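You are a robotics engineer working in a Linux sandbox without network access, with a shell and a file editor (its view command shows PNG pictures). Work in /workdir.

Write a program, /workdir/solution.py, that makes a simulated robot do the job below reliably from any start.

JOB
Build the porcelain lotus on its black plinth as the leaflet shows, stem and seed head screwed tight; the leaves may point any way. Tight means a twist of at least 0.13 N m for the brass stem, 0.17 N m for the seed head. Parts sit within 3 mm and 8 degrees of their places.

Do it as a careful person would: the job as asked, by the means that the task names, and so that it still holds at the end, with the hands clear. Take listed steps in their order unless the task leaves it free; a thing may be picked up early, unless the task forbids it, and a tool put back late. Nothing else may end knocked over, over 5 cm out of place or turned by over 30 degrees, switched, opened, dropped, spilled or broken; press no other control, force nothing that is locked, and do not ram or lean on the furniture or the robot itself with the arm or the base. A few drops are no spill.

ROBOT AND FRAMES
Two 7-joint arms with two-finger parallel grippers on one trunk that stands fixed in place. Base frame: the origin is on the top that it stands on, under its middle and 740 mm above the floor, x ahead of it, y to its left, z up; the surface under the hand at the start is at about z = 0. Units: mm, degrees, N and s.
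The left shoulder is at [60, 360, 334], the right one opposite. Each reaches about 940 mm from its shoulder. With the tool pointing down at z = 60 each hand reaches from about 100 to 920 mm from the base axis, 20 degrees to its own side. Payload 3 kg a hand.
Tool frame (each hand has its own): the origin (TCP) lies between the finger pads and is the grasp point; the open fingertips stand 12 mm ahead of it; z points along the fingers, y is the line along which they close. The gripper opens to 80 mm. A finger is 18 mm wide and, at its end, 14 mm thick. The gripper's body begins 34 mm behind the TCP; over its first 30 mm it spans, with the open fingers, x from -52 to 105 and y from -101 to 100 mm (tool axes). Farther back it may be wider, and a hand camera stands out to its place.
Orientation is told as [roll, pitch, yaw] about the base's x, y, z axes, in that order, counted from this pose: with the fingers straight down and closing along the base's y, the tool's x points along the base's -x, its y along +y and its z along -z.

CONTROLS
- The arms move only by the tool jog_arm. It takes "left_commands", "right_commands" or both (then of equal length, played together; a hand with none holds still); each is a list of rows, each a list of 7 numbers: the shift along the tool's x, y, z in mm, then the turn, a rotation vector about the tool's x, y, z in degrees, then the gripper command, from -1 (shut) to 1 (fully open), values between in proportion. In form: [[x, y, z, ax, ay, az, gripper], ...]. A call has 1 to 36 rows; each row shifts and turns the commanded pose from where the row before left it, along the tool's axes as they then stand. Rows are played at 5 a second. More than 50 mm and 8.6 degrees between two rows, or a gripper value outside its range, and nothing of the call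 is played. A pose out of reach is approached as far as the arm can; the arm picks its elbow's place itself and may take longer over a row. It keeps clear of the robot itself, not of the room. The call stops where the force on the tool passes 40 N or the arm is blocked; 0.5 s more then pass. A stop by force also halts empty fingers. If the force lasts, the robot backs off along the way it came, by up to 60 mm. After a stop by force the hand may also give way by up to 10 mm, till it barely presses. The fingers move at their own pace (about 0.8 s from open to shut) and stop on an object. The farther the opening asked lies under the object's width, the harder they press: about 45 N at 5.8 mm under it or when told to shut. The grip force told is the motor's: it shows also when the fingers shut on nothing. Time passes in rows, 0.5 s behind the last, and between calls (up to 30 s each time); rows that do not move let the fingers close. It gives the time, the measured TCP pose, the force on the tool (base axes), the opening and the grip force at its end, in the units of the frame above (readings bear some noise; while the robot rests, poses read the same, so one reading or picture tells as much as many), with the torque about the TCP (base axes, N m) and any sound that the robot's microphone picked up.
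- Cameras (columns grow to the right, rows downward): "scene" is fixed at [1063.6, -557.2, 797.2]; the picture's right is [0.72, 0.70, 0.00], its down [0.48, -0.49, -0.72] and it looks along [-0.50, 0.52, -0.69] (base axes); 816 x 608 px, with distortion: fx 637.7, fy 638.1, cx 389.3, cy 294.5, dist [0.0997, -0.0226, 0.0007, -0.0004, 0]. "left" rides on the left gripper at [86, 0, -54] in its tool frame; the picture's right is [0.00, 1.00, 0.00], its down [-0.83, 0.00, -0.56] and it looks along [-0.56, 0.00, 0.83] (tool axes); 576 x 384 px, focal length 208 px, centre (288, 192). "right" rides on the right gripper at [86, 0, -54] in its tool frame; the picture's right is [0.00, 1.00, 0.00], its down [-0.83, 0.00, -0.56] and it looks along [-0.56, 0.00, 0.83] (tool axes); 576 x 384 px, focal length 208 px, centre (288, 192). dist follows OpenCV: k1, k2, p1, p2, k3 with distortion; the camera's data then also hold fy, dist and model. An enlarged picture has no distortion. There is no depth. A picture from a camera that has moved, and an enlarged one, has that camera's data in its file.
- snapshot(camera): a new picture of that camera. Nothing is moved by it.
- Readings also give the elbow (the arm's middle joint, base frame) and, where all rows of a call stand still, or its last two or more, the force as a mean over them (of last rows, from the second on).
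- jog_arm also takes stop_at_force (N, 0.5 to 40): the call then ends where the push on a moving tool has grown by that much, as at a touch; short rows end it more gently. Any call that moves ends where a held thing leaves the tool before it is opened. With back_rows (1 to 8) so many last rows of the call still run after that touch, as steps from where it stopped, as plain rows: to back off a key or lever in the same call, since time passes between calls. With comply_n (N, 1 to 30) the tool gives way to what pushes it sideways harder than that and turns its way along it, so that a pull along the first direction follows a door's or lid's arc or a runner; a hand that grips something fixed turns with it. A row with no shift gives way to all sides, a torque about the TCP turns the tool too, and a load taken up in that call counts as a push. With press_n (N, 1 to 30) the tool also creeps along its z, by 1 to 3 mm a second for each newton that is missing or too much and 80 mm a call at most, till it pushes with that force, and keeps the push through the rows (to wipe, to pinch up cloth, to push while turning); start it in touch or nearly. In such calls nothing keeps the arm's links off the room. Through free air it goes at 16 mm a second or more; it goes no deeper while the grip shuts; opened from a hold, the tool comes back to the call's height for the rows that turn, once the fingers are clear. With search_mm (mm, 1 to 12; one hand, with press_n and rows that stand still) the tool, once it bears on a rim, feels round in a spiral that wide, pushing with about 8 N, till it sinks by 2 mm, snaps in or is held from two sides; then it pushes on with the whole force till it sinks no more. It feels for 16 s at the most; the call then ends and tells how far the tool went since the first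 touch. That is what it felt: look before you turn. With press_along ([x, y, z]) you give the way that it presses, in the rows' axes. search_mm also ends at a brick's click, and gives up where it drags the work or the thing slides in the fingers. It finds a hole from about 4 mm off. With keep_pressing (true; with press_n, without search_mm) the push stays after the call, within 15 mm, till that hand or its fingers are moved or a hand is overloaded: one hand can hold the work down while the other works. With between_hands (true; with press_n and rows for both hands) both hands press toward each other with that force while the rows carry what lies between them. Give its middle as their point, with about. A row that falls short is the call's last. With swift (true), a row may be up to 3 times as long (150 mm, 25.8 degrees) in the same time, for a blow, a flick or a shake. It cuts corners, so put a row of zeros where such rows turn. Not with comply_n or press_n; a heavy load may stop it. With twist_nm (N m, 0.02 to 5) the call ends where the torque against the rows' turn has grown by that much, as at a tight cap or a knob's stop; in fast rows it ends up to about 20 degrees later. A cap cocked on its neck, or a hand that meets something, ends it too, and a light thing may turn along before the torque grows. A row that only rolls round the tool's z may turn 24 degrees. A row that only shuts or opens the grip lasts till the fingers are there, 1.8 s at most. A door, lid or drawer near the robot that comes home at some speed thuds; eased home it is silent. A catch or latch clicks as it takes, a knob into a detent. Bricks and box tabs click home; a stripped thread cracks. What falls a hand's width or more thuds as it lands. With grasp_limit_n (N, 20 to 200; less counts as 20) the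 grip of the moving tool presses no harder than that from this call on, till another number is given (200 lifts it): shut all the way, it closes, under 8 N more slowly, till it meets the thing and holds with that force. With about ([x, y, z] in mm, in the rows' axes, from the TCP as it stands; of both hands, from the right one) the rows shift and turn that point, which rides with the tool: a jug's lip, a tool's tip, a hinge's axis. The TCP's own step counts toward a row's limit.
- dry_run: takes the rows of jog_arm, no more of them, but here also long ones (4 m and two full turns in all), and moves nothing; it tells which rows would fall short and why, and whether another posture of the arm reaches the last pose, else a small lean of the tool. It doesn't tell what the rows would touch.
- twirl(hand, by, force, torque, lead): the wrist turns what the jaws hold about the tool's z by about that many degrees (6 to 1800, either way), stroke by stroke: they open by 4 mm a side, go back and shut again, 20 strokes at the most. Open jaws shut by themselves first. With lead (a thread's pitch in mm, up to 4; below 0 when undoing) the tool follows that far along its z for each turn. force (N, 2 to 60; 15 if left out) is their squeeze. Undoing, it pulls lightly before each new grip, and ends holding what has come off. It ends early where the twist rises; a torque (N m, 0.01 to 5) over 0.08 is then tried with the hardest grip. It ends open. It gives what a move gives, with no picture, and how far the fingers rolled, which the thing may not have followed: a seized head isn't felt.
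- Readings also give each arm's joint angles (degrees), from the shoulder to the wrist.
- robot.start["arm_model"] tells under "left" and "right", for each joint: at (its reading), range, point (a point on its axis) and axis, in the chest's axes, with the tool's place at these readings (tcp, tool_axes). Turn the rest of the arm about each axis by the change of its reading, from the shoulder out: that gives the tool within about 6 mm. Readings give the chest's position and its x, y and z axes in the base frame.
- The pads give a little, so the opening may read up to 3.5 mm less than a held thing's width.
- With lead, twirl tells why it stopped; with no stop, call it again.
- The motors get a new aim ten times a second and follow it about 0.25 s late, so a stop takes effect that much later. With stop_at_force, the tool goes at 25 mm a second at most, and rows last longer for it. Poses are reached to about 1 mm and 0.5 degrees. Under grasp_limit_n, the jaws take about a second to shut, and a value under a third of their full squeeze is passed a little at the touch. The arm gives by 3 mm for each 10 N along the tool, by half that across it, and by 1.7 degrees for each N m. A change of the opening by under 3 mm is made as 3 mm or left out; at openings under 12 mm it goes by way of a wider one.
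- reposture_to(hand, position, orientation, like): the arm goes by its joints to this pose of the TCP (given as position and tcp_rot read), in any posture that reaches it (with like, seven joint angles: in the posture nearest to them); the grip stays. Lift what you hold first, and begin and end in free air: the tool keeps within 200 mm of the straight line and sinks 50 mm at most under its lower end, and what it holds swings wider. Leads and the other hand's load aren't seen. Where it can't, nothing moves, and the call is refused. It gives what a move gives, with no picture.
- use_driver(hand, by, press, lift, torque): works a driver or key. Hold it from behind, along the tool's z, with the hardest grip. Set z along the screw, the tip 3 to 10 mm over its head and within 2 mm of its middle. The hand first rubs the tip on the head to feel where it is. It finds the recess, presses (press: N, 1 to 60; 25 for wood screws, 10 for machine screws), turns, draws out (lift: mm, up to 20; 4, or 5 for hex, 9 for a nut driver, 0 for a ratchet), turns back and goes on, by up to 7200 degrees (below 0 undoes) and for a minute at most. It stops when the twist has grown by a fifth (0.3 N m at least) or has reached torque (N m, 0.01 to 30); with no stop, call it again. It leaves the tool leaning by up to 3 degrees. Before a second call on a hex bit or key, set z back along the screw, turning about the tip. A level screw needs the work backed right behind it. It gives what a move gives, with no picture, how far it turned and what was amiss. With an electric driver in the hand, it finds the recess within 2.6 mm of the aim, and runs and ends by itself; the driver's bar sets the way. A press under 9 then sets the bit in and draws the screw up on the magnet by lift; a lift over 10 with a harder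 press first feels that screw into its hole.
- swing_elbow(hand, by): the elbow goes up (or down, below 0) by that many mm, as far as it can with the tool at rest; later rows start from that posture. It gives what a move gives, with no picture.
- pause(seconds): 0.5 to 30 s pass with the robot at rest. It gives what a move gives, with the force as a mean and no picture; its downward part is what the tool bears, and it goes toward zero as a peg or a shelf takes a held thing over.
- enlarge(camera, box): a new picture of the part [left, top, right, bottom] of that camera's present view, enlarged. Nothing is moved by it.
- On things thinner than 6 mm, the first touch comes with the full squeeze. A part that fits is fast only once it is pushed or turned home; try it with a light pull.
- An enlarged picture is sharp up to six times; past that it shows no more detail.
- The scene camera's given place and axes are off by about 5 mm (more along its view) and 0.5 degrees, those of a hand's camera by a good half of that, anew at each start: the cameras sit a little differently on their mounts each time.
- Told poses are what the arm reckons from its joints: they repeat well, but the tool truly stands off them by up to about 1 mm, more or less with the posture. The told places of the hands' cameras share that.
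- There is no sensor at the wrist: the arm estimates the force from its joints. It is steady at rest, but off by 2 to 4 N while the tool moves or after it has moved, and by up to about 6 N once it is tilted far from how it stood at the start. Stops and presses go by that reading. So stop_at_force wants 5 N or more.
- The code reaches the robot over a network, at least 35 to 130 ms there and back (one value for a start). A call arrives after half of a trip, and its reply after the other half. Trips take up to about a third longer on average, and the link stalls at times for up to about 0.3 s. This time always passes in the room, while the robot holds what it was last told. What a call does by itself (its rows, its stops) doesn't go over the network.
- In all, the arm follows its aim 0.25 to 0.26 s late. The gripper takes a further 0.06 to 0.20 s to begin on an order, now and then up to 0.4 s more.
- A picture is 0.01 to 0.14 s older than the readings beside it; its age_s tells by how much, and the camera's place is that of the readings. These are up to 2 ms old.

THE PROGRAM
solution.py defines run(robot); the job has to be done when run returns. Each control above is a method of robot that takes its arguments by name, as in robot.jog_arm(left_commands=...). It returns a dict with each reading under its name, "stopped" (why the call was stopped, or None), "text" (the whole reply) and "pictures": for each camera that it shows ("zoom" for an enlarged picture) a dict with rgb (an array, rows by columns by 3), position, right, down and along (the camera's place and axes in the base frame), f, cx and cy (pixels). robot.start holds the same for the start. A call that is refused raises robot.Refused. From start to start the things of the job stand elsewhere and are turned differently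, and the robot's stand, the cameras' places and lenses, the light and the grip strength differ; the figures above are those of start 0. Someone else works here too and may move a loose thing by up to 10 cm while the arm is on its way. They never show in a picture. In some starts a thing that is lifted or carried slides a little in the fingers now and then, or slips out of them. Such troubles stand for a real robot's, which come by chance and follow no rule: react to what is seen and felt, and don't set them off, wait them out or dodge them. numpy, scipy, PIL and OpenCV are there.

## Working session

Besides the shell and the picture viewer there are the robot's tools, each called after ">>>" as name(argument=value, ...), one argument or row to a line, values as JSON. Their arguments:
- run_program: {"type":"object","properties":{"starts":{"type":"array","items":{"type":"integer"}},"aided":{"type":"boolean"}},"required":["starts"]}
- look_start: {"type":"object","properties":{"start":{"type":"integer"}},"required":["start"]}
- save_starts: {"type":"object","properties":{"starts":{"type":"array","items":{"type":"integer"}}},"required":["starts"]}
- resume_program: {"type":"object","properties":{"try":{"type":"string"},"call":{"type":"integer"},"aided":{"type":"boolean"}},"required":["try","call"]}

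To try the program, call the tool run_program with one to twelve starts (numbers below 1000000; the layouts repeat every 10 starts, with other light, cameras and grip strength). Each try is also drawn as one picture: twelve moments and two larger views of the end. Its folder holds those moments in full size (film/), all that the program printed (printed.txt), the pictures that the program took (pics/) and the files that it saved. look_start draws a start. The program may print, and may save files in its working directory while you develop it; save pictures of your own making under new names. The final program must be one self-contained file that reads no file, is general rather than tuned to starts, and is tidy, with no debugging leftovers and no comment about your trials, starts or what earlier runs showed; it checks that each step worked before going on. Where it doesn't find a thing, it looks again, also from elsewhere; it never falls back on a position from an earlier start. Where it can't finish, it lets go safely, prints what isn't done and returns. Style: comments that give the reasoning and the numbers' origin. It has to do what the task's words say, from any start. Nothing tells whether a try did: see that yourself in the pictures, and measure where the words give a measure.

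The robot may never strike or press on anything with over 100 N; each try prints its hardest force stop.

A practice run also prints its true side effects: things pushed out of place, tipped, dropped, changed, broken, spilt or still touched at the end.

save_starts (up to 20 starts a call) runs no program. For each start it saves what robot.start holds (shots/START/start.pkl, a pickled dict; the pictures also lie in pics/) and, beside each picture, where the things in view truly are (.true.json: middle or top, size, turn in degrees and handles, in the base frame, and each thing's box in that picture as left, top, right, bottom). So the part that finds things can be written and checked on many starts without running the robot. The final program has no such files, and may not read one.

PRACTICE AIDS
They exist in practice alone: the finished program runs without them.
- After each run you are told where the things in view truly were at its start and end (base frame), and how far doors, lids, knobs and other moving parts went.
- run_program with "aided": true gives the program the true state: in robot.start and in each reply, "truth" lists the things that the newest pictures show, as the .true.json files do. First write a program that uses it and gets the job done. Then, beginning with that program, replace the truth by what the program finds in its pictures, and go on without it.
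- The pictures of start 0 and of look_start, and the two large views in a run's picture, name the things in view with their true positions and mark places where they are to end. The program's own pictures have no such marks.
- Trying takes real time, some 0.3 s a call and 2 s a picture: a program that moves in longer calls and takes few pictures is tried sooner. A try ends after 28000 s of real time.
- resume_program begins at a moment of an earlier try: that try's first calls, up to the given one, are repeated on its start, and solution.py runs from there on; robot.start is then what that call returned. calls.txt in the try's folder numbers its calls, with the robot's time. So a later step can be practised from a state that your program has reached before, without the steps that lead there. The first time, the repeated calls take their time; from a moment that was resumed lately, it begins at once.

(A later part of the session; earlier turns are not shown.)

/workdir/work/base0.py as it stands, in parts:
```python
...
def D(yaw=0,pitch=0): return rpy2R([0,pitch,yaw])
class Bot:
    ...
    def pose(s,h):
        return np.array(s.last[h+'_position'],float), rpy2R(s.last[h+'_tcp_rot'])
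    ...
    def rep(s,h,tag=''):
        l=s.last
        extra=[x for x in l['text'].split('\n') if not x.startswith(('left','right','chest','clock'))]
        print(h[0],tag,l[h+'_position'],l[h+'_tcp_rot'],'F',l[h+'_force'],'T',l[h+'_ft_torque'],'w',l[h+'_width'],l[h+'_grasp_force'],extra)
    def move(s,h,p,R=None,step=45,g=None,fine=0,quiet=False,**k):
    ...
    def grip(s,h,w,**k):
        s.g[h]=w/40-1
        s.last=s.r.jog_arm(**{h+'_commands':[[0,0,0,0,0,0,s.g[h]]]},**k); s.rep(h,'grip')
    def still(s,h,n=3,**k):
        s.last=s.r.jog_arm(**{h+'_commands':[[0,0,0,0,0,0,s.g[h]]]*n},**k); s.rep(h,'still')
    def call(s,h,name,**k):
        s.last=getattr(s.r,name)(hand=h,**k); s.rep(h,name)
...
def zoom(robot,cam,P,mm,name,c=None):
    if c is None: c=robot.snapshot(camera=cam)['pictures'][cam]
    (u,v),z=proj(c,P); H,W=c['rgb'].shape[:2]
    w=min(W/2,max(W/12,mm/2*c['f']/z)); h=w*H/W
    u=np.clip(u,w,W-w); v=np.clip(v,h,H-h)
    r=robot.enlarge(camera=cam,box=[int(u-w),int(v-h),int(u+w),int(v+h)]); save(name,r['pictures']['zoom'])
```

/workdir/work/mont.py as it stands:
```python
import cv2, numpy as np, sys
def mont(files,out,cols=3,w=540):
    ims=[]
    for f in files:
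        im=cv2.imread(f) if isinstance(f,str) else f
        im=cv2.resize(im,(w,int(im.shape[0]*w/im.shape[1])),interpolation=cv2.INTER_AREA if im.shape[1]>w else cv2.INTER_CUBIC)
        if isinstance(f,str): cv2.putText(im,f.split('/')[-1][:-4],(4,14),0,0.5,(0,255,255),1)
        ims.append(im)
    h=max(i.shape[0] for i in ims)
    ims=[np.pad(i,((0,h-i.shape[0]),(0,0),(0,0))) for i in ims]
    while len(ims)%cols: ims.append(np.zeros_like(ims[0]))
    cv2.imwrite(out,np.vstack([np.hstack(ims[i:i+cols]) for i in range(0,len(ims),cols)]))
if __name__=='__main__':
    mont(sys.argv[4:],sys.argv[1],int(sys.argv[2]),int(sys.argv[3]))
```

```bash
cd /workdir/runs/009_start4; grep -v -e '19.0\] 90' printed.txt | sed -e 's/ T \[[^]]*\]//' -e 's/the commanded pose.*//' | cut -c1-200; tail -1 calls.txt;  python3 ../../work/mont.py ../../work/a.png 4 390 b1_{held,low}.png l1_{held,low}.png se_{held,low}.png r1_{pre,held}.png r3_{held,low}.png r4_{pre,held,low}.png se_pre.png b3_low.png l2_pre.png
```

```text
r [620.0, -220.0, 27.5] [619.3, -219.6, 28.1] [0.2, 40.4, -0.2] F [-0.8, -0.4, 0.1] w 33.0 0.1 []
r grip [619.3, -219.6, 28.1] [0.2, 40.4, -0.2] F [-0.8, -0.4, 0.1] w 17.2 23.7 []
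   TRUE stem bead [470.0, -11.0, 225.0] 30.0 1 [215.0, 234.0]
r [469.7, -10.6, 123.0] [469.7, -10.7, 124.4] [0.1, 39.8, -59.6] F [-2.2, -0.9, 2.0] w 17.0 24.5 []
   TRUE stem bead [470.0, -11.0, 115.0] 31.0 1 [106.0, 124.0]
   TRUE brass stem [470.0, -11.0, 121.0] -166.0 0 [30.0, 211.0]
r grip [469.7, -10.6, 124.4] [0.1, 39.8, -59.6] F [-1.9, -1.4, 2.3] w 25.0 0.2 []
   TRUE stem bead [470.0, -11.0, 55.0] 31.0 0 [46.0, 64.0]
r [609.6, -280.5, 27.5] [610.0, -280.5, 27.5] [0.5, 40.2, -91.3] F [-1.0, -1.4, 0.2] w 32.0 0.0 []
r grip [609.9, -280.6, 27.3] [0.5, 40.2, -91.3] F [-0.8, -1.3, 0.2] w 16.9 24.4 []
   TRUE large lotus leaf [469.0, -57.0, 223.0] -91.0 0 [216.0, 231.0]
r [469.7, -10.6, 123.0] [469.7, -10.9, 124.3] [-0.1, 39.8, -90.2] F [-1.1, -1.6, 0.1] w 16.8 24.2 []
   TRUE large lotus leaf [469.0, -57.0, 114.0] -91.0 0 [107.0, 122.0]
   TRUE brass stem [470.0, -11.0, 121.0] -166.0 0 [30.0, 211.0]
r grip [468.9, -10.4, 124.3] [0.5, 40.1, -89.8] F [-0.9, -0.7, 1.9] w 24.8 0.1 []
   TRUE large lotus leaf [471.0, -57.0, 68.0] -89.0 5 [56.0, 80.0]
r [555.0, -220.0, 27.5] [555.1, -220.7, 26.9] [0.3, 40.2, 0.1] F [-2.6, -1.5, 2.7] w 31.8 0.0 []
r grip [555.1, -220.6, 27.0] [0.3, 40.2, 0.1] F [-2.2, -1.5, 2.8] w 17.2 23.9 []
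   TRUE stem bead [470.0, -11.0, 55.0] 31.0 0 [46.0, 64.0]
   TRUE stem bead [469.0, -9.0, 226.0] 30.0 1 [216.0, 235.0]
r [469.7, -10.6, 123.0] [469.8, -10.7, 123.8] [-0.2, 40.1, -60.1] F [-2.5, -0.3, 1.2] w 17.2 23.6 []
   TRUE stem bead [470.0, -11.0, 55.0] 31.0 0 [46.0, 64.0]
   TRUE stem bead [470.0, -10.0, 116.0] 30.0 0 [107.0, 125.0]
   TRUE brass stem [470.0, -11.0, 121.0] -166.0 0 [30.0, 211.0]
r grip [469.8, -10.7, 123.8] [-0.2, 40.1, -60.1] F [-2.9, 0.1, 1.3] w 25.1 0.1 []
   TRUE stem bead [470.0, -11.0, 55.0] 31.0 0 [46.0, 64.0]
   TRUE stem bead [470.0, -11.0, 88.0] 30.0 4 [78.0, 98.0]
r [509.5, -285.6, 27.5] [509.1, -285.3, 27.5] [0.0, 39.8, -86.0] F [-1.3, 0.5, 1.9] w 32.2 0.0 []
r grip [509.1, -285.3, 27.5] [0.0, 39.8, -86.0] F [-1.5, 0.4, 2.0] w 16.8 24.3 []
   TRUE small lotus leaf [482.0, -44.0, 223.0] -69.0 1 [216.0, 231.0]
r [469.7, -10.6, 123.0] [469.5, -11.0, 124.3] [-0.4, 40.0, -70.6] F [-2.3, -1.9, 2.2] w 16.9 24.4 []
   TRUE small lotus leaf [482.0, -44.0, 114.0] -70.0 1 [106.0, 122.0]
   TRUE brass stem [470.0, -11.0, 121.0] -166.0 0 [30.0, 211.0]
r grip [469.5, -11.1, 124.4] [-0.4, 40.0, -70.5] F [-2.3, -1.9, 2.3] w 25.0 0.1 []
   TRUE small lotus leaf [482.0, -44.0, 101.0] -69.0 5 [90.0, 112.0]
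r [490.0, -220.0, 27.5] [489.6, -220.4, 27.2] [-0.4, 39.9, -0.4] F [-1.5, -1.0, 1.0] w 31.9 0.0 []
r grip [489.7, -220.2, 27.3] [0.0, 40.1, -0.1] F [-2.2, -0.1, 1.9] w 17.2 23.6 []
   TRUE stem bead [470.0, -11.0, 55.0] 31.0 0 [46.0, 64.0]
   TRUE stem bead [470.0, -11.0, 88.0] 32.0 5 [78.0, 98.0]
   TRUE stem bead [470.0, -10.0, 225.0] 30.0 0 [216.0, 234.0]
r [469.7, -10.6, 128.0] [470.5, -10.5, 127.9] [0.1, 40.1, -60.1] F [-1.3, -1.2, 5.0] w 17.2 24.0 []
   TRUE stem bead [470.0, -11.0, 55.0] 31.0 0 [46.0, 64.0]
   TRUE stem bead [470.0, -11.0, 88.0] 32.0 4 [78.0, 97.0]
   TRUE stem bead [470.0, -10.0, 120.0] 30.0 0 [111.0, 129.0]
   TRUE brass stem [470.0, -11.0, 121.0] -166.0 0 [30.0, 211.0]
r grip [470.5, -10.8, 127.1] [0.1, 40.0, -60.1] F [-1.3, -1.7, 2.1] w 25.1 0.1 []
   TRUE stem bead [470.0, -11.0, 55.0] 31.0 0 [46.0, 64.0]
   TRUE stem bead [470.0, -11.0, 88.0] 32.0 4 [78.0, 98.0]
   TRUE stem bead [470.0, -11.0, 120.0] 30.0 4 [110.0, 130.0]
r [423.9, -380.2, 27.5] [424.4, -380.5, 27.0] [0.1, 0.3, -0.4] F [-1.2, -0.6, 1.2] w 25.1 0.2 []
r grip [424.4, -380.5, 27.0] [0.1, 0.3, -0.4] F [-1.1, -0.6, 1.1] w 17.2 23.9 []
   TRUE sepal ring [470.0, -13.0, 222.0] -68.0 1 [216.0, 229.0]
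r [469.7, -10.6, 180.0] [469.9, -10.5, 181.2] [0.1, -0.2, 0.0] F [2.3, -0.6, 1.9] w 17.2 24.2 []
   TRUE sepal ring [470.0, -13.0, 170.0] -68.0 1 [163.0, 176.0]
   TRUE brass stem [470.0, -11.0, 121.0] -166.0 0 [30.0, 211.0]
r grip [469.8, -10.6, 179.8] [0.1, -0.2, 0.5] F [-0.1, 1.2, 1.1] w 25.2 0.0 []
   TRUE sepal ring [471.0, -13.0, 135.0] -67.0 4 [126.0, 144.0]
r [500, -300, 300] [499.8, -300.4, 300.8] [-0.1, 0.2, -0.1] F [-1.3, 0.3, 2.4] w 25.2 0.0 []
l [400, 373, 30] [399.9, 373.1, 30.5] [0.2, -0.1, 0.0] F [-0.4, 1.2, 2.3] w 25.9 0.2 []
l grip [399.6, 373.2, 29.9] [0.2, -0.1, 0.0] F [0.2, 1.2, 0.8] w 17.3 24.2 []
   TRUE widest petal ring [470.0, -11.0, 238.0] -63.0 0 [216.0, 260.0]
l [469.7, -10.6, 180.0] [469.9, -10.9, 179.5] [-0.1, 0.0, 0.0] F [1.9, 1.2, 1.4] w 17.3 23.6 []
   TRUE widest petal ring [470.0, -11.0, 181.0] -63.0 0 [159.0, 203.0]
   TRUE brass stem [470.0, -11.0, 121.0] -166.0 0 [30.0, 211.0]
l grip [469.9, -10.8, 179.3] [-0.5, -0.3, 0.0] F [0.7, 0.3, 0.3] w 25.3 0.1 []
   TRUE widest petal ring [470.0, -12.0, 162.0] -63.0 4 [135.0, 190.0]
l [615, 249, 30] [614.9, 248.9, 30.5] [0.0, 0.2, 0.3] F [0.6, 1.8, 1.1] w 25.3 0.0 ["stopped in row 11 (left hand): the force on the tool changed by as much as was asked; 
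l grip [614.9, 249.0, 30.5] [0.1, 0.2, 0.3] F [0.8, 2.1, 1.0] w 17.2 24.2 []
   TRUE wide petal ring [470.0, -11.0, 234.0] 102.0 0 [214.0, 254.0]
l [469.7, -10.6, 180.0] [469.8, -10.0, 179.5] [0.3, -0.2, 0.0] F [0.8, 0.2, 1.0] w 17.2 24.1 []
   TRUE wide petal ring [470.0, -10.0, 179.0] 102.0 1 [158.0, 199.0]
   TRUE brass stem [470.0, -11.0, 121.0] -166.0 0 [30.0, 211.0]
l grip [469.8, -10.0, 179.5] [0.3, -0.2, 0.0] F [0.8, 0.5, 1.4] w 25.1 0.1 []
   TRUE wide petal ring [470.0, -11.0, 175.0] 102.0 4 [151.0, 199.0]
l [544.3, 454.0, 20.0] [544.6, 454.4, 22.3] [0.0, 0.1, 0.1] F [1.4, 0.4, 0.9] w 25.2 0.0 ["stopped in row 10 (left hand): the force on the tool changed by as much as was asked; 
l grip [543.8, 453.9, 22.5] [0.0, 0.1, 0.1] F [0.9, 0.8, 1.0] w 16.8 24.1 []
   TRUE narrow petal ring [469.0, -10.0, 229.0] 100.0 0 [213.0, 246.0]
l [469.7, -10.6, 185.0] [469.9, -10.5, 193.0] [0.2, 0.0, -0.2] F [1.5, 0.3, 1.0] w 16.8 24.0 ["stopped in row 13 (left hand): the force on the tool changed by as much as was asked; 
   TRUE narrow petal ring [469.0, -9.0, 187.0] 100.0 2 [170.0, 204.0]
   TRUE brass stem [470.0, -11.0, 121.0] -166.0 0 [30.0, 211.0]
l grip [469.5, -10.0, 193.0] [0.1, 0.0, -0.2] F [1.2, -1.1, 0.6] w 24.4 0.0 []
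   TRUE narrow petal ring [469.0, -9.0, 187.0] 100.0 4 [168.0, 205.0]
l [497, 223, 36] [497.0, 223.1, 36.4] [-0.1, -0.2, 3.2] F [0.1, 2.2, 2.9] w 70.0 0.1 []
l grip [497.4, 223.0, 36.4] [0.3, 0.0, 3.2] F [1.5, 0.2, 0.0] w 56.8 19.0 []
   TRUE smallest petal ring [468.0, -10.0, 228.0] 89.0 0 [215.0, 240.0]
l [469.7, -10.6, 205.0] [469.9, -10.8, 212.7] [0.3, 0.1, 0.0] F [1.6, 1.0, 1.6] w 56.8 18.8 ["stopped in row 10 (left hand): the force on the tool changed by as much as was asked; 
   TRUE smallest petal ring [469.0, -11.0, 198.0] 90.0 4 [184.0, 212.0]
   TRUE brass stem [470.0, -11.0, 121.0] -166.0 0 [30.0, 211.0]
l grip [469.9, -10.8, 212.8] [0.3, 0.1, 0.0] F [1.1, 0.7, 1.4] w 64.9 0.2 []
   TRUE smallest petal ring [470.0, -11.0, 197.0] 89.0 4 [183.0, 212.0]
275 409.9 s snapshot
```

View /workdir/work/a.png

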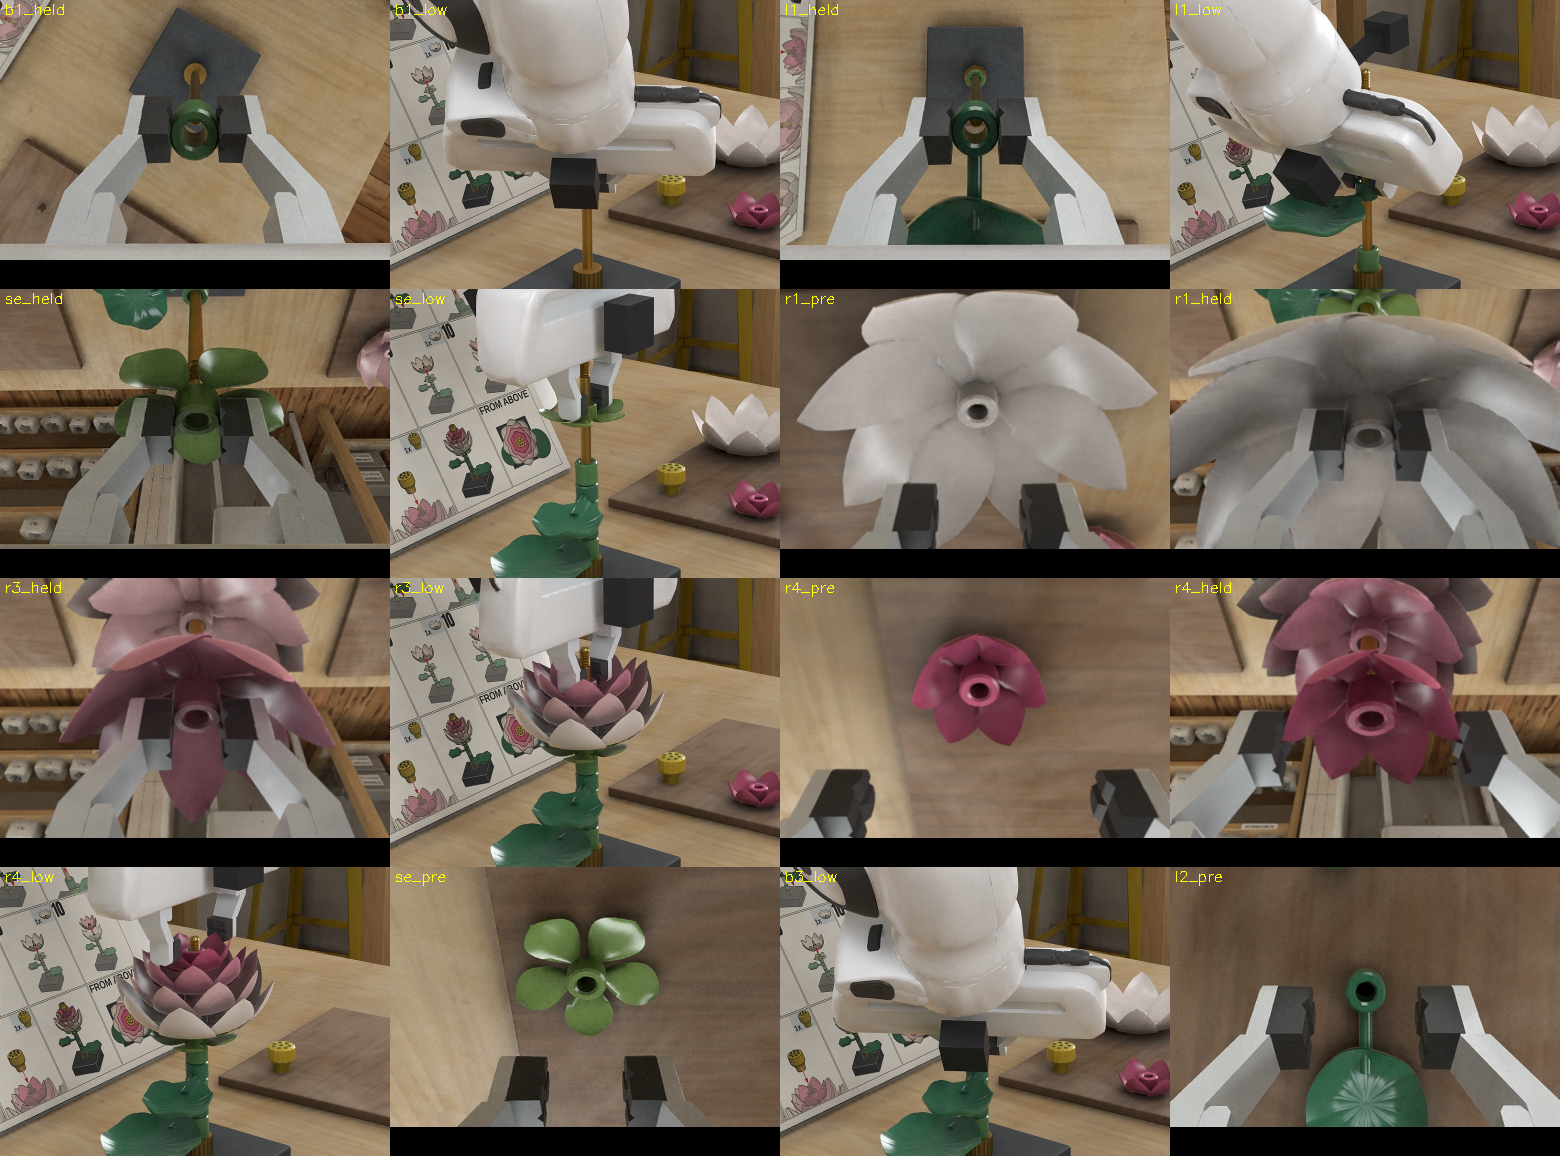

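```bash
cd /workdir; cat work/base0.py > solution.py; cat >> solution.py <<'EOF'
def run(robot):
    b=Bot(robot); h='right'; L='left'
    S=np.array([469.7,-10.6])
    c=robot.snapshot(camera='scene')['pictures']['scene']
    def tr():
        T=robot.snapshot(camera='scene')['truth']
        print('   ',[(t['name'][:9],int(t['centre'][2]),int(t['yaw']),t['tilt']) for t in T if any(k in t['name'] for k in('plinth','brass','seed','smallest','widest','large'))])
    P=[402,219]
    b.move(L,[*P,260],D(),g=0.1,quiet=True)
    b.move(L,[*P,70],D(),quiet=True,fine=1)
    b.move(L,[*P,34],D(),step=8,fine=1)
    b.grip(L,0,grasp_limit_n=200)
    b.move(L,[*P,260],D(),quiet=True)
    b.move(L,[*S,260],D(),quiet=True)
    b.move(L,[*S,240],D(),quiet=True,fine=2)
    zoom(robot,L,[*S,225],150,'held')
    b.move(L,[*S,222],D(),step=2,stop_at_force=6); tr()
    b.grip(L,36); tr()
    b.move(L,[*S,300],D(),quiet=True)
    b.move(L,[500,250,300],D(),quiet=True)
    RL=D(80,68); P=np.array([470+42,-10+44,60.])
    b.move(L,P+[20,150,60],RL,g=-1,quiet=True)
    b.move(L,P+[10,60,0],RL,quiet=True)
    b.move(L,P-[0,0,12],RL,fine=1)
    b.still(L,4,press_n=15,press_along=[float(v) for v in RL.T@[0,0,-1]],keep_pressing=True)
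    b.g[h]=0
    b.move(h,[*S,300],D(),quiet=True)
    b.move(h,[*S,229],D(),fine=2,step=10)
    zoom(robot,'scene',[*S,130],400,'hold',c)
    for i in range(3):
        b.call(h,'twirl',by=1800,force=8,torque=0.07,lead=1.25); b.g[h]=b.last[h+'_width']/40-1; tr()
        if 'stopped' in b.last['text']: break
    zoom(robot,'scene',[*S,130],400,'seated',c)
    p,R=b.pose(h); y=b.last['right_tcp_rot'][2]
    b.move(h,[*S,p[2]],D(max(min(y,90),60)),fine=1)
    b.grip(h,0,grasp_limit_n=200)
    for i in range(20):
        b.last=robot.jog_arm(right_commands=[[0,0,0,0,0,2.5,-1]]*2+[[0,0,0,0,0,0,-1]]*2); print(b.last['right_tcp_rot'][2],b.last['right_ft_torque'][2],b.last['right_force'][2],b.last.get('heard'),end=''); tr()
EOF
```

```text
(no output)
```

>>> resume_program(
  try="009_start4",
  call=275,
  aided=true,
)

```text
start 4: the program ran to its end; ended at 647 s after 80 calls; force stops 0; side effects: lo plinth is still touched; lo pod is still touched; picture: runs/010_start4/film.png
truly, at the start (base frame, mm): lotus plinth middle [470.0, -10.0, 21.0], turned 90.0 degrees; stem bead middle [620.0, -220.0, 19.0], turned 90.0 degrees; large lotus leaf middle [608.0, -327.0, 17.0], turned -92.0 degrees; stem bead middle [555.0, -220.0, 19.0], turned 90.0 degrees; small lotus leaf middle [512.0, -321.0, 17.0], turned -86.0 degrees; stem bead middle [490.0, -220.0, 19.0], turned 90.0 degrees; sepal ring middle [425.0, -383.0, 16.0], turned -69.0 degrees; widest petal ring middle [400.0, 373.0, 32.0], turned -63.0 degrees; wide petal ring middle [615.0, 249.0, 30.0], turned 103.0 degrees; narrow petal ring middle [544.0, 456.0, 16.0], turned 98.0 degrees; smallest petal ring middle [497.0, 223.0, 22.0], turned 93.0 degrees; brass stem middle [395.0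, -230.0, 101.0], turned 180.0 degrees; seed head middle [402.0, 219.0, 23.0], turned -177.0 degrees; petal board middle [513.0, 299.0, 5.0], turned 93.0 degrees; stem board middle [495.0, -300.0, 10.0], turned 90.0 degrees; lotus leaflet middle [174.0, 17.0, 133.0], turned 90.0 degrees
truly, at the end (base frame, mm): lotus plinth middle [470.0, -11.0, 20.0], turned 90.0 degrees; stem bead middle [470.0, -11.0, 55.0], turned 31.0 degrees; large lotus leaf middle [473.0, -57.0, 70.0], turned -86.0 degrees; stem bead middle [470.0, -10.0, 87.0], turned 31.0 degrees; small lotus leaf middle [483.0, -44.0, 102.0], turned -70.0 degrees; stem bead middle [470.0, -10.0, 119.0], turned 31.0 degrees; sepal ring middle [471.0, -12.0, 134.0], turned -68.0 degrees; widest petal ring middle [470.0, -11.0, 162.0], turned -66.0 degrees; wide petal ring middle [470.0, -11.0, 175.0], turned 98.0 degrees; narrow petal ring middle [470.0, -8.0, 186.0], turned 93.0 degrees; smallest petal ring middle [470.0, -10.0, 197.0], turned 78.0 degrees; brass stem middle [470.0, -11.0, 121.0], turned -166.0 degrees; seed head middle [470.0, -10.0, 213.0], turned -23.0 degrees; petal board middle [513.0, 299.0, 5.0], turned 93.0 degrees; lotus leaflet middle [174.0, 17.0, 133.0], turned 90.0 degrees; stem board middle [495.0, -300.0, 10.0], turned 90.0 degrees
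ss ste', 121, -166, 0), ('seed head', 214, 42, 0)]
19.9 0.06 2.1 None    [('lotus pli', 20, 90, 0), ('large lot', 70, -86, 2), ('widest pe', 162, -65, 2), ('smallest ', 197, 83, 0), ('brass ste', 121, -166, 0), ('seed head', 214, 37, 0)]
14.7 -0.16 2.8 None    [('lotus pli', 20, 90, 0), ('large lot', 70, -86, 2), ('widest pe', 162, -65, 2), ('smallest ', 197, 82, 0), ('brass ste', 121, -166, 0), ('seed head', 214, 32, 0)]
9.8 -0.07 1.2 None    [('lotus pli', 20, 90, 0), ('large lot', 70, -86, 2), ('widest pe', 162, -65, 2), ('smallest ', 197, 82, 0), ('brass ste', 121, -166, 0), ('seed head', 214, 27, 0)]
4.7 -0.09 1.6 None    [('lotus pli', 20, 90, 0), ('large lot', 70, -86, 2), ('widest pe', 162, -65, 2), ('smallest ', 197, 82, 0), ('brass ste', 121, -166, 0), ('seed head', 214, 22, 0)]
-0.1 -0.26 2.0 None    [('lotus pli', 20, 90, 0), ('large lot', 70, -86, 2), ('widest pe', 162, -65, 2), ('smallest ', 197, 81, 0), ('brass ste', 121, -166, 0), ('seed head', 214, 17, 0)]
-5.3 -0.12 1.1 None    [('lotus pli', 20, 90, 0), ('large lot', 70, -86, 2), ('widest pe', 162, -65, 2), ('smallest ', 197, 81, 0), ('brass ste', 121, -166, 0), ('seed head', 213, 12, 0)]
-10.3 -0.29 2.1 None    [('lotus pli', 20, 90, 0), ('large lot', 70, -86, 2), ('widest pe', 162, -65, 2), ('smallest ', 197, 80, 0), ('brass ste', 121, -166, 0), ('seed head', 213, 7, 0)]
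-15.3 -0.04 1.8 None    [('lotus pli', 20, 90, 0), ('large lot', 70, -86, 2), ('widest pe', 162, -65, 2), ('smallest ', 197, 80, 0), ('brass ste', 121, -166, 0), ('seed head', 213, 2, 0)]
-20.4 -0.14 1.2 None    [('lotus pli', 20, 90, 0), ('large lot', 70, -86, 2), ('widest pe', 162, -65, 2), ('smallest ', 197, 80, 0), ('brass ste', 121, -166, 0), ('seed head', 213, -3, 0)]
-25.2 -0.06 2.3 None    [('lotus pli', 20, 90, 0), ('large lot', 70, -86, 2), ('widest pe', 162, -66, 2), ('smallest ', 197, 79, 0), ('brass ste', 121, -166, 0), ('seed head', 213, -8, 0)]
-30.3 -0.22 0.1 None    [('lotus pli', 20, 90, 0), ('large lot', 70, -86, 2), ('widest pe', 162, -66, 2), ('smallest ', 197, 79, 0), ('brass ste', 121, -166, 0), ('seed head', 213, -13, 0)]
-35.1 -0.12 0.9 None    [('lotus pli', 20, 90, 0), ('large lot', 70, -86, 2), ('widest pe', 162, -66, 1), ('smallest ', 197, 79, 0), ('brass ste', 121, -166, 0), ('seed head', 213, -18, 0)]
-40.2 -0.13 1.7 None    [('lotus pli', 20, 90, 0), ('large lot', 70, -86, 2), ('widest pe', 162, -66, 1), ('smallest ', 197, 78, 0), ('brass ste', 121, -166, 0), ('seed head', 213, -23, 0)]
```

```bash
cd /workdir/runs/010_start4; head -24 printed.txt | sed -e 's/ T \[[^]]*\]//' -e 's/the commanded pose.*//' | cut -c1-240;  python3 ../../work/mont.py ../../work/a.png 3 500 held.png hold.png seated.png
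```

```text
l [402, 219, 34] [402.1, 218.9, 34.0] [-0.2, -0.3, 0.0] F [0.2, 0.7, 1.1] w 44.3 0.0 []
l grip [402.1, 219.0, 33.9] [-0.2, -0.3, 0.0] F [0.2, 0.7, 1.1] w 26.0 24.1 []
l [469.7, -10.6, 222.0] [470.5, -10.2, 231.6] [0.2, 0.2, 0.1] F [0.5, -0.8, 0.8] w 26.0 23.5 ["stopped in row 6 (left hand): the force on the tool changed by as much as was asked; 
    [('lotus pli', 21, 90, 0), ('large lot', 68, -87, 4), ('widest pe', 162, -63, 4), ('smallest ', 197, 89, 4), ('brass ste', 121, -166, 0), ('seed head', 220, -177, 0)]
l grip [469.2, -11.0, 231.3] [0.2, 0.2, 0.1] F [0.0, -0.5, 0.3] w 36.0 0.0 []
    [('lotus pli', 21, 90, 0), ('large lot', 68, -87, 4), ('widest pe', 162, -63, 4), ('smallest ', 197, 89, 4), ('brass ste', 121, -166, 0), ('seed head', 220, -177, 0)]
l [512.0, 34.0, 48.0] [512.2, 34.6, 47.8] [0.0, 67.9, 79.8] F [0.3, 3.7, -0.7] w 0.0 19.1 []
l still [513.2, 33.1, 43.0] [-0.8, 68.3, 79.0] F [0.5, 2.6, 18.2] w 0.0 18.3 []
r [469.7, -10.6, 229.0] [469.9, -9.6, 228.1] [0.3, -0.3, 0.3] F [-3.0, 1.4, 1.7] w 40.2 0.2 []
r twirl [469.2, -10.3, 225.6] [-0.7, -0.5, -50.1] F [-0.7, 0.2, 2.3] w 41.2 0.1 ['fingers rolled: 950.0', 'strokes: 6']
    [('lotus pli', 20, 90, 0), ('large lot', 68, -86, 4), ('widest pe', 162, -62, 4), ('smallest ', 197, 89, 4), ('brass ste', 121, -166, 0), ('seed head', 217, -46, 0)]
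r twirl [469.7, -11.0, 223.5] [0.4, 0.2, 63.4] F [-2.1, -0.7, 1.2] w 41.0 0.1 ['fingers rolled: 845.0', 'strokes: 7']
    [('lotus pli', 20, 90, 0), ('large lot', 69, -86, 3), ('widest pe', 162, -63, 3), ('smallest ', 198, 88, 2), ('brass ste', 121, -166, 0), ('seed head', 214, -170, 0)]
r twirl [469.5, -10.6, 223.7] [0.2, 0.0, -49.0] F [-0.3, -0.3, 1.6] w 41.0 0.0 ['fingers rolled: 92.0', 'strokes: 3', 'stopped: the twist at the wrist rose to the torque asked for']
    [('lotus pli', 20, 90, 0), ('large lot', 69, -86, 3), ('widest pe', 162, -64, 2), ('smallest ', 197, 85, 1), ('brass ste', 121, -166, 0), ('seed head', 214, 77, 0)]
r [469.7, -10.6, 223.7] [469.8, -10.5, 223.6] [0.0, 0.1, 60.0] F [-0.8, 0.0, 0.7] w 41.0 0.1 []
r grip [469.8, -10.5, 223.7] [0.1, 0.0, 60.0] F [-0.3, -0.2, 0.7] w 25.6 24.4 []
55.1 -0.26 0.6 None    [('lotus pli', 20, 90, 0), ('large lot', 69, -86, 2), ('widest pe', 162, -64, 2), ('smallest ', 197, 85, 1), ('brass ste', 121, -166, 0), ('seed head', 214, 72, 0)]
49.9 -0.1 0.6 None    [('lotus pli', 20, 90, 0), ('large lot', 69, -86, 2), ('widest pe', 162, -64, 2), ('smallest ', 197, 85, 1), ('brass ste', 121, -166, 0), ('seed head', 214, 67, 0)]
44.9 -0.05 1.1 None    [('lotus pli', 20, 90, 0), ('large lot', 69, -86, 2), ('widest pe', 162, -64, 2), ('smallest ', 197, 84, 1), ('brass ste', 121, -166, 0), ('seed head', 214, 62, 0)]
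39.9 0.05 1.5 None    [('lotus pli', 20, 90, 0), ('large lot', 69, -86, 2), ('widest pe', 162, -64, 2), ('smallest ', 197, 84, 1), ('brass ste', 121, -166, 0), ('seed head', 214, 57, 0)]
35.0 -0.1 1.1 None    [('lotus pli', 20, 90, 0), ('large lot', 70, -86, 2), ('widest pe', 162, -64, 2), ('smallest ', 197, 83, 1), ('brass ste', 121, -166, 0), ('seed head', 214, 52, 0)]
30.1 -0.12 1.2 None    [('lotus pli', 20, 90, 0), ('large lot', 70, -86, 2), ('widest pe', 162, -64, 2), ('smallest ', 197, 83, 1), ('brass ste', 121, -166, 0), ('seed head', 214, 47, 0)]
24.9 -0.09 2.0 None    [('lotus pli', 20, 90, 0), ('large lot', 70, -86, 2), ('widest pe', 162, -64, 2), ('smallest ', 197, 83, 0), ('brass ste', 121, -166, 0), ('seed head', 214, 42, 0)]
```

View /workdir/work/a.png

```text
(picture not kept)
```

```bash
cd /workdir; tail -1 runs/010_start4/calls.txt
cat work/base0.py > solution.py; cat >> solution.py <<'EOF'
def run(robot):
    b=Bot(robot); h='right'; L='left'
    S=np.array([469.7,-10.6])
    def tr():
        T=robot.snapshot(camera='scene')['truth']
        print('  ',[(t['name'][:4],int(t['yaw'])) for t in T if any(k in t['name'] for k in('plinth','brass','seed','ring'))])
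    def roll(a,n):
        b.last=robot.jog_arm(right_commands=[[0,0,0,0,0,a/n,-1]]*n+[[0,0,0,0,0,0,-1]]*2); print(b.last['right_tcp_rot'][2],b.last['right_ft_torque'][2],[x for x in b.last['text'].split('\n') if 'heard' in x or 'stop' in x],end=''); tr()
    p,R=b.pose(h)
    b.grip(h,40)
    b.move(h,p,D(60)); b.move(h,p,D(140),fine=1)
    b.grip(h,0)
    for i in range(20): roll(10,2)
EOF
```

```text
355 647.4 s snapshot
```

>>> resume_program(
  try="010_start4",
  call=355,
  aided=true,
)

```text
start 4: the program ran to its end; ended at 684 s after 45 calls; force stops 0; side effects: lo plinth is still touched; lo pod is still touched; picture: runs/011_start4/film.png
truly, at the start (base frame, mm): lotus plinth middle [470.0, -10.0, 21.0], turned 90.0 degrees; stem bead middle [620.0, -220.0, 19.0], turned 90.0 degrees; large lotus leaf middle [608.0, -327.0, 17.0], turned -92.0 degrees; stem bead middle [555.0, -220.0, 19.0], turned 90.0 degrees; small lotus leaf middle [512.0, -321.0, 17.0], turned -86.0 degrees; stem bead middle [490.0, -220.0, 19.0], turned 90.0 degrees; sepal ring middle [425.0, -383.0, 16.0], turned -69.0 degrees; widest petal ring middle [400.0, 373.0, 32.0], turned -63.0 degrees; wide petal ring middle [615.0, 249.0, 30.0], turned 103.0 degrees; narrow petal ring middle [544.0, 456.0, 16.0], turned 98.0 degrees; smallest petal ring middle [497.0, 223.0, 22.0], turned 93.0 degrees; brass stem middle [395.0, -230.0, 101.0], turned 180.0 degrees; seed head middle [402.0, 219.0, 23.0], turned -177.0 degrees; petal board middle [513.0, 299.0, 5.0], turned 93.0 degrees; stem board middle [495.0, -300.0, 10.0], turned 90.0 degrees; lotus leaflet middle [174.0, 17.0, 133.0], turned 90.0 degrees
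truly, at the end (base frame, mm): lotus plinth middle [470.0, -11.0, 20.0], turned 90.0 degrees; stem bead middle [470.0, -11.0, 55.0], turned 16.0 degrees; large lotus leaf middle [460.0, -57.0, 71.0], turned -102.0 degrees; stem bead middle [470.0, -11.0, 87.0], turned 15.0 degrees; small lotus leaf middle [474.0, -46.0, 103.0], turned -85.0 degrees; stem bead middle [470.0, -10.0, 119.0], turned 16.0 degrees; sepal ring middle [471.0, -12.0, 134.0], turned -83.0 degrees; widest petal ring middle [470.0, -11.0, 162.0], turned -86.0 degrees; wide petal ring middle [471.0, -11.0, 174.0], turned 75.0 degrees; narrow petal ring middle [471.0, -9.0, 186.0], turned 69.0 degrees; smallest petal ring middle [471.0, -11.0, 197.0], turned 52.0 degrees; brass stem middle [470.0, -11.0, 121.0], turned 180.0 degrees; seed head middle [470.0, -11.0, 213.0], turned 168.0 degrees; petal board middle [513.0, 299.0, 5.0], turned 93.0 degrees; lotus leaflet middle [174.0, 17.0, 133.0], turned 90.0 degrees; stem board middle [495.0, -300.0, 10.0], turned 90.0 degrees
 ('wide', -66), ('wide', 97), ('narr', 93), ('smal', 78), ('bras', -166), ('seed', -44)]
109.8 -0.23 []   [('lotu', 90), ('sepa', -67), ('wide', -66), ('wide', 97), ('narr', 92), ('smal', 77), ('bras', -166), ('seed', -53)]
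100.0 -0.21 []   [('lotu', 90), ('sepa', -68), ('wide', -66), ('wide', 97), ('narr', 92), ('smal', 77), ('bras', -166), ('seed', -63)]
89.7 -0.26 []   [('lotu', 90), ('sepa', -68), ('wide', -66), ('wide', 97), ('narr', 91), ('smal', 76), ('bras', -166), ('seed', -73)]
80.0 -0.08 []   [('lotu', 90), ('sepa', -68), ('wide', -68), ('wide', 95), ('narr', 90), ('smal', 75), ('bras', -167), ('seed', -83)]
69.8 -0.22 []   [('lotu', 90), ('sepa', -69), ('wide', -68), ('wide', 95), ('narr', 89), ('smal', 74), ('bras', -167), ('seed', -93)]
60.0 -0.07 []   [('lotu', 90), ('sepa', -71), ('wide', -70), ('wide', 92), ('narr', 87), ('smal', 71), ('bras', -169), ('seed', -103)]
50.2 -0.13 []   [('lotu', 90), ('sepa', -73), ('wide', -73), ('wide', 90), ('narr', 84), ('smal', 68), ('bras', -171), ('seed', -113)]
40.0 -0.07 []   [('lotu', 90), ('sepa', -74), ('wide', -75), ('wide', 88), ('narr', 82), ('smal', 66), ('bras', -172), ('seed', -123)]
29.9 -0.02 []   [('lotu', 90), ('sepa', -77), ('wide', -78), ('wide', 84), ('narr', 78), ('smal', 62), ('bras', -175), ('seed', -133)]
20.0 0.07 []   [('lotu', 90), ('sepa', -82), ('wide', -83), ('wide', 79), ('narr', 73), ('smal', 57), ('bras', -180), ('seed', -143)]
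9.9 -0.02 []   [('lotu', 90), ('sepa', -82), ('wide', -84), ('wide', 78), ('narr', 72), ('smal', 55), ('bras', 180), ('seed', -153)]
0.0 -0.1 []   [('lotu', 90), ('sepa', -83), ('wide', -85), ('wide', 77), ('narr', 71), ('smal', 54), ('bras', 180), ('seed', -163)]
-10.0 -0.03 []   [('lotu', 90), ('sepa', -83), ('wide', -85), ('wide', 77), ('narr', 70), ('smal', 54), ('bras', 180), ('seed', -173)]
-19.8 0.05 []   [('lotu', 90), ('sepa', -83), ('wide', -85), ('wide', 76), ('narr', 70), ('smal', 53), ('bras', 180), ('seed', 178)]
-29.9 0.0 []   [('lotu', 90), ('sepa', -83), ('wide', -86), ('wide', 76), ('narr', 69), ('smal', 52), ('bras', 180), ('seed', 171)]
-40.1 -0.05 []   [('lotu', 90), ('sepa', -83), ('wide', -86), ('wide', 76), ('narr', 69), ('smal', 52), ('bras', 180), ('seed', 170)]
-50.2 0.01 []   [('lotu', 90), ('sepa', -83), ('wide', -86), ('wide', 76), ('narr', 69), ('smal', 52), ('bras', 180), ('seed', 170)]
-59.7 0.15 []   [('lotu', 90), ('sepa', -83), ('wide', -86), ('wide', 75), ('narr', 69), ('smal', 52), ('bras', 180), ('seed', 168)]
```

```bash
cd /workdir; ls runs; head -14 runs/011_start4/printed.txt | cut -c1-200
```

```text
002_start3
003_start4
004_start4
005_start4
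006_start4
007_start4
008_start4
009_start4
010_start4
011_start4
r grip [469.2, -9.8, 223.6] [0.0, -0.1, -40.2] F [-1.7, 0.6, 1.1] T [0.22, -0.01, -0.22] w 39.6 0.0 []
r [470.0, -10.9, 223.3] [470.5, -10.8, 223.3] [0.1, -0.1, 60.1] F [-1.7, -0.6, 0.8] T [0.18, 0.0, -0.26] w 39.6 0.0 []
r [470.0, -10.9, 223.3] [470.3, -11.1, 222.7] [0.0, 0.0, 140.0] F [-1.1, 1.2, 2.5] T [0.19, -0.06, -0.29] w 39.6 0.0 []
r grip [470.1, -11.1, 222.8] [0.0, 0.0, 140.0] F [-1.5, 0.9, 2.6] T [0.2, -0.06, -0.29] w 25.6 24.1 []
129.9 -0.06 []   [('lotu', 90), ('sepa', -67), ('wide', -66), ('wide', 98), ('narr', 93), ('smal', 78), ('bras', -166), ('seed', -33)]
119.7 -0.16 []   [('lotu', 90), ('sepa', -67), ('wide', -66), ('wide', 97), ('narr', 93), ('smal', 78), ('bras', -166), ('seed', -44)]
109.8 -0.23 []   [('lotu', 90), ('sepa', -67), ('wide', -66), ('wide', 97), ('narr', 92), ('smal', 77), ('bras', -166), ('seed', -53)]
100.0 -0.21 []   [('lotu', 90), ('sepa', -68), ('wide', -66), ('wide', 97), ('narr', 92), ('smal', 77), ('bras', -166), ('seed', -63)]
89.7 -0.26 []   [('lotu', 90), ('sepa', -68), ('wide', -66), ('wide', 97), ('narr', 91), ('smal', 76), ('bras', -166), ('seed', -73)]
80.0 -0.08 []   [('lotu', 90), ('sepa', -68), ('wide', -68), ('wide', 95), ('narr', 90), ('smal', 75), ('bras', -167), ('seed', -83)]
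69.8 -0.22 []   [('lotu', 90), ('sepa', -69), ('wide', -68), ('wide', 95), ('narr', 89), ('smal', 74), ('bras', -167), ('seed', -93)]
60.0 -0.07 []   [('lotu', 90), ('sepa', -71), ('wide', -70), ('wide', 92), ('narr', 87), ('smal', 71), ('bras', -169), ('seed', -103)]
50.2 -0.13 []   [('lotu', 90), ('sepa', -73), ('wide', -73), ('wide', 90), ('narr', 84), ('smal', 68), ('bras', -171), ('seed', -113)]
40.0 -0.07 []   [('lotu', 90), ('sepa', -74), ('wide', -75), ('wide', 88), ('narr', 82), ('smal', 66), ('bras', -172), ('seed', -123)]
```

```bash
cd /workdir
cat work/base0.py > solution.py; cat >> solution.py <<'EOF'
def run(robot):
    b=Bot(robot); h='right'; L='left'
    S=np.array([469.8,-10.7])
    c=robot.snapshot(camera='scene')['pictures']['scene']
    def tr():
        T=robot.snapshot(camera='scene')['truth']
        print('  ',[(t['name'][:4],t['centre'],int(t['yaw'])) for t in T if any(k in t['name'] for k in('plinth','brass'))])
    def roll(a,n):
        sg=np.sign(a)
        b.last=robot.jog_arm(right_commands=[[0,0,0,0,0,a/n,b.g[h]]]*n); print(b.last['right_tcp_rot'][2],b.last['right_ft_torque'][2],b.last['stopped'],b.last['clock'])
    print(robot.dry_run(right_commands=[[0,0,-50,0,0,170,1]])['text'])
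    b.grip(h,30)
    b.move(h,[*S,260],None)
    RL=D(80,68); P=np.array([470+42,-10+44,60.])
    b.move(L,P+[20,150,100],RL,g=-1,quiet=True)
    b.move(L,P+[10,60,20],RL,quiet=True)
    b.move(L,P-[0,0,12],RL,fine=1)
    b.still(L,4,press_n=15,press_along=[float(v) for v in RL.T@[0,0,-1]],keep_pressing=True)
    b.move(h,[S[0],S[1]-100,260],D(-30,20),quiet=True)
    b.move(h,[S[0],S[1]-100,200],D(-78,68),quiet=True,g=-0.1)
    def at(yaw,back=0):
        R=D(yaw,68); return np.array([*S,43.5])-R[:,2]*(7+back),R
    b.move(h,*at(-78,50),fine=1)
    zoom(robot,h,[*S,40],100,'pre')
    for k,lim in enumerate((20,20,200)):
        b.move(h,*at(-78),fine=1,step=10)
        b.grip(h,0,grasp_limit_n=lim); tr()
        zoom(robot,h,[*S,40],60,f'g{k}a')
        if k==0: zoom(robot,'scene',[*S,100],350,'hold',c)
        p,R=b.pose(h); rv=R.T@[0,0,-3.]
        for j in range(2):
            b.last=robot.jog_arm(right_commands=[[0,0,0,*map(float,rv),-1]]*4+[[0,0,0,0,0,0,-1]]*2,about=[0,0,7]); b.rep(h,'turn'); tr()
        zoom(robot,h,[*S,40],60,f'g{k}b')
        b.grip(h,36)
    b.move(h,*at(-90,60))
EOF
python3 work/mont.py work/a.png 4 400 shots/{1,2,3,5,6,7,8,9}/pics/000_left.png shots/{11,12,13,15,16,17,18,19}/pics/000_right.png
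```

```text
(no output)
```

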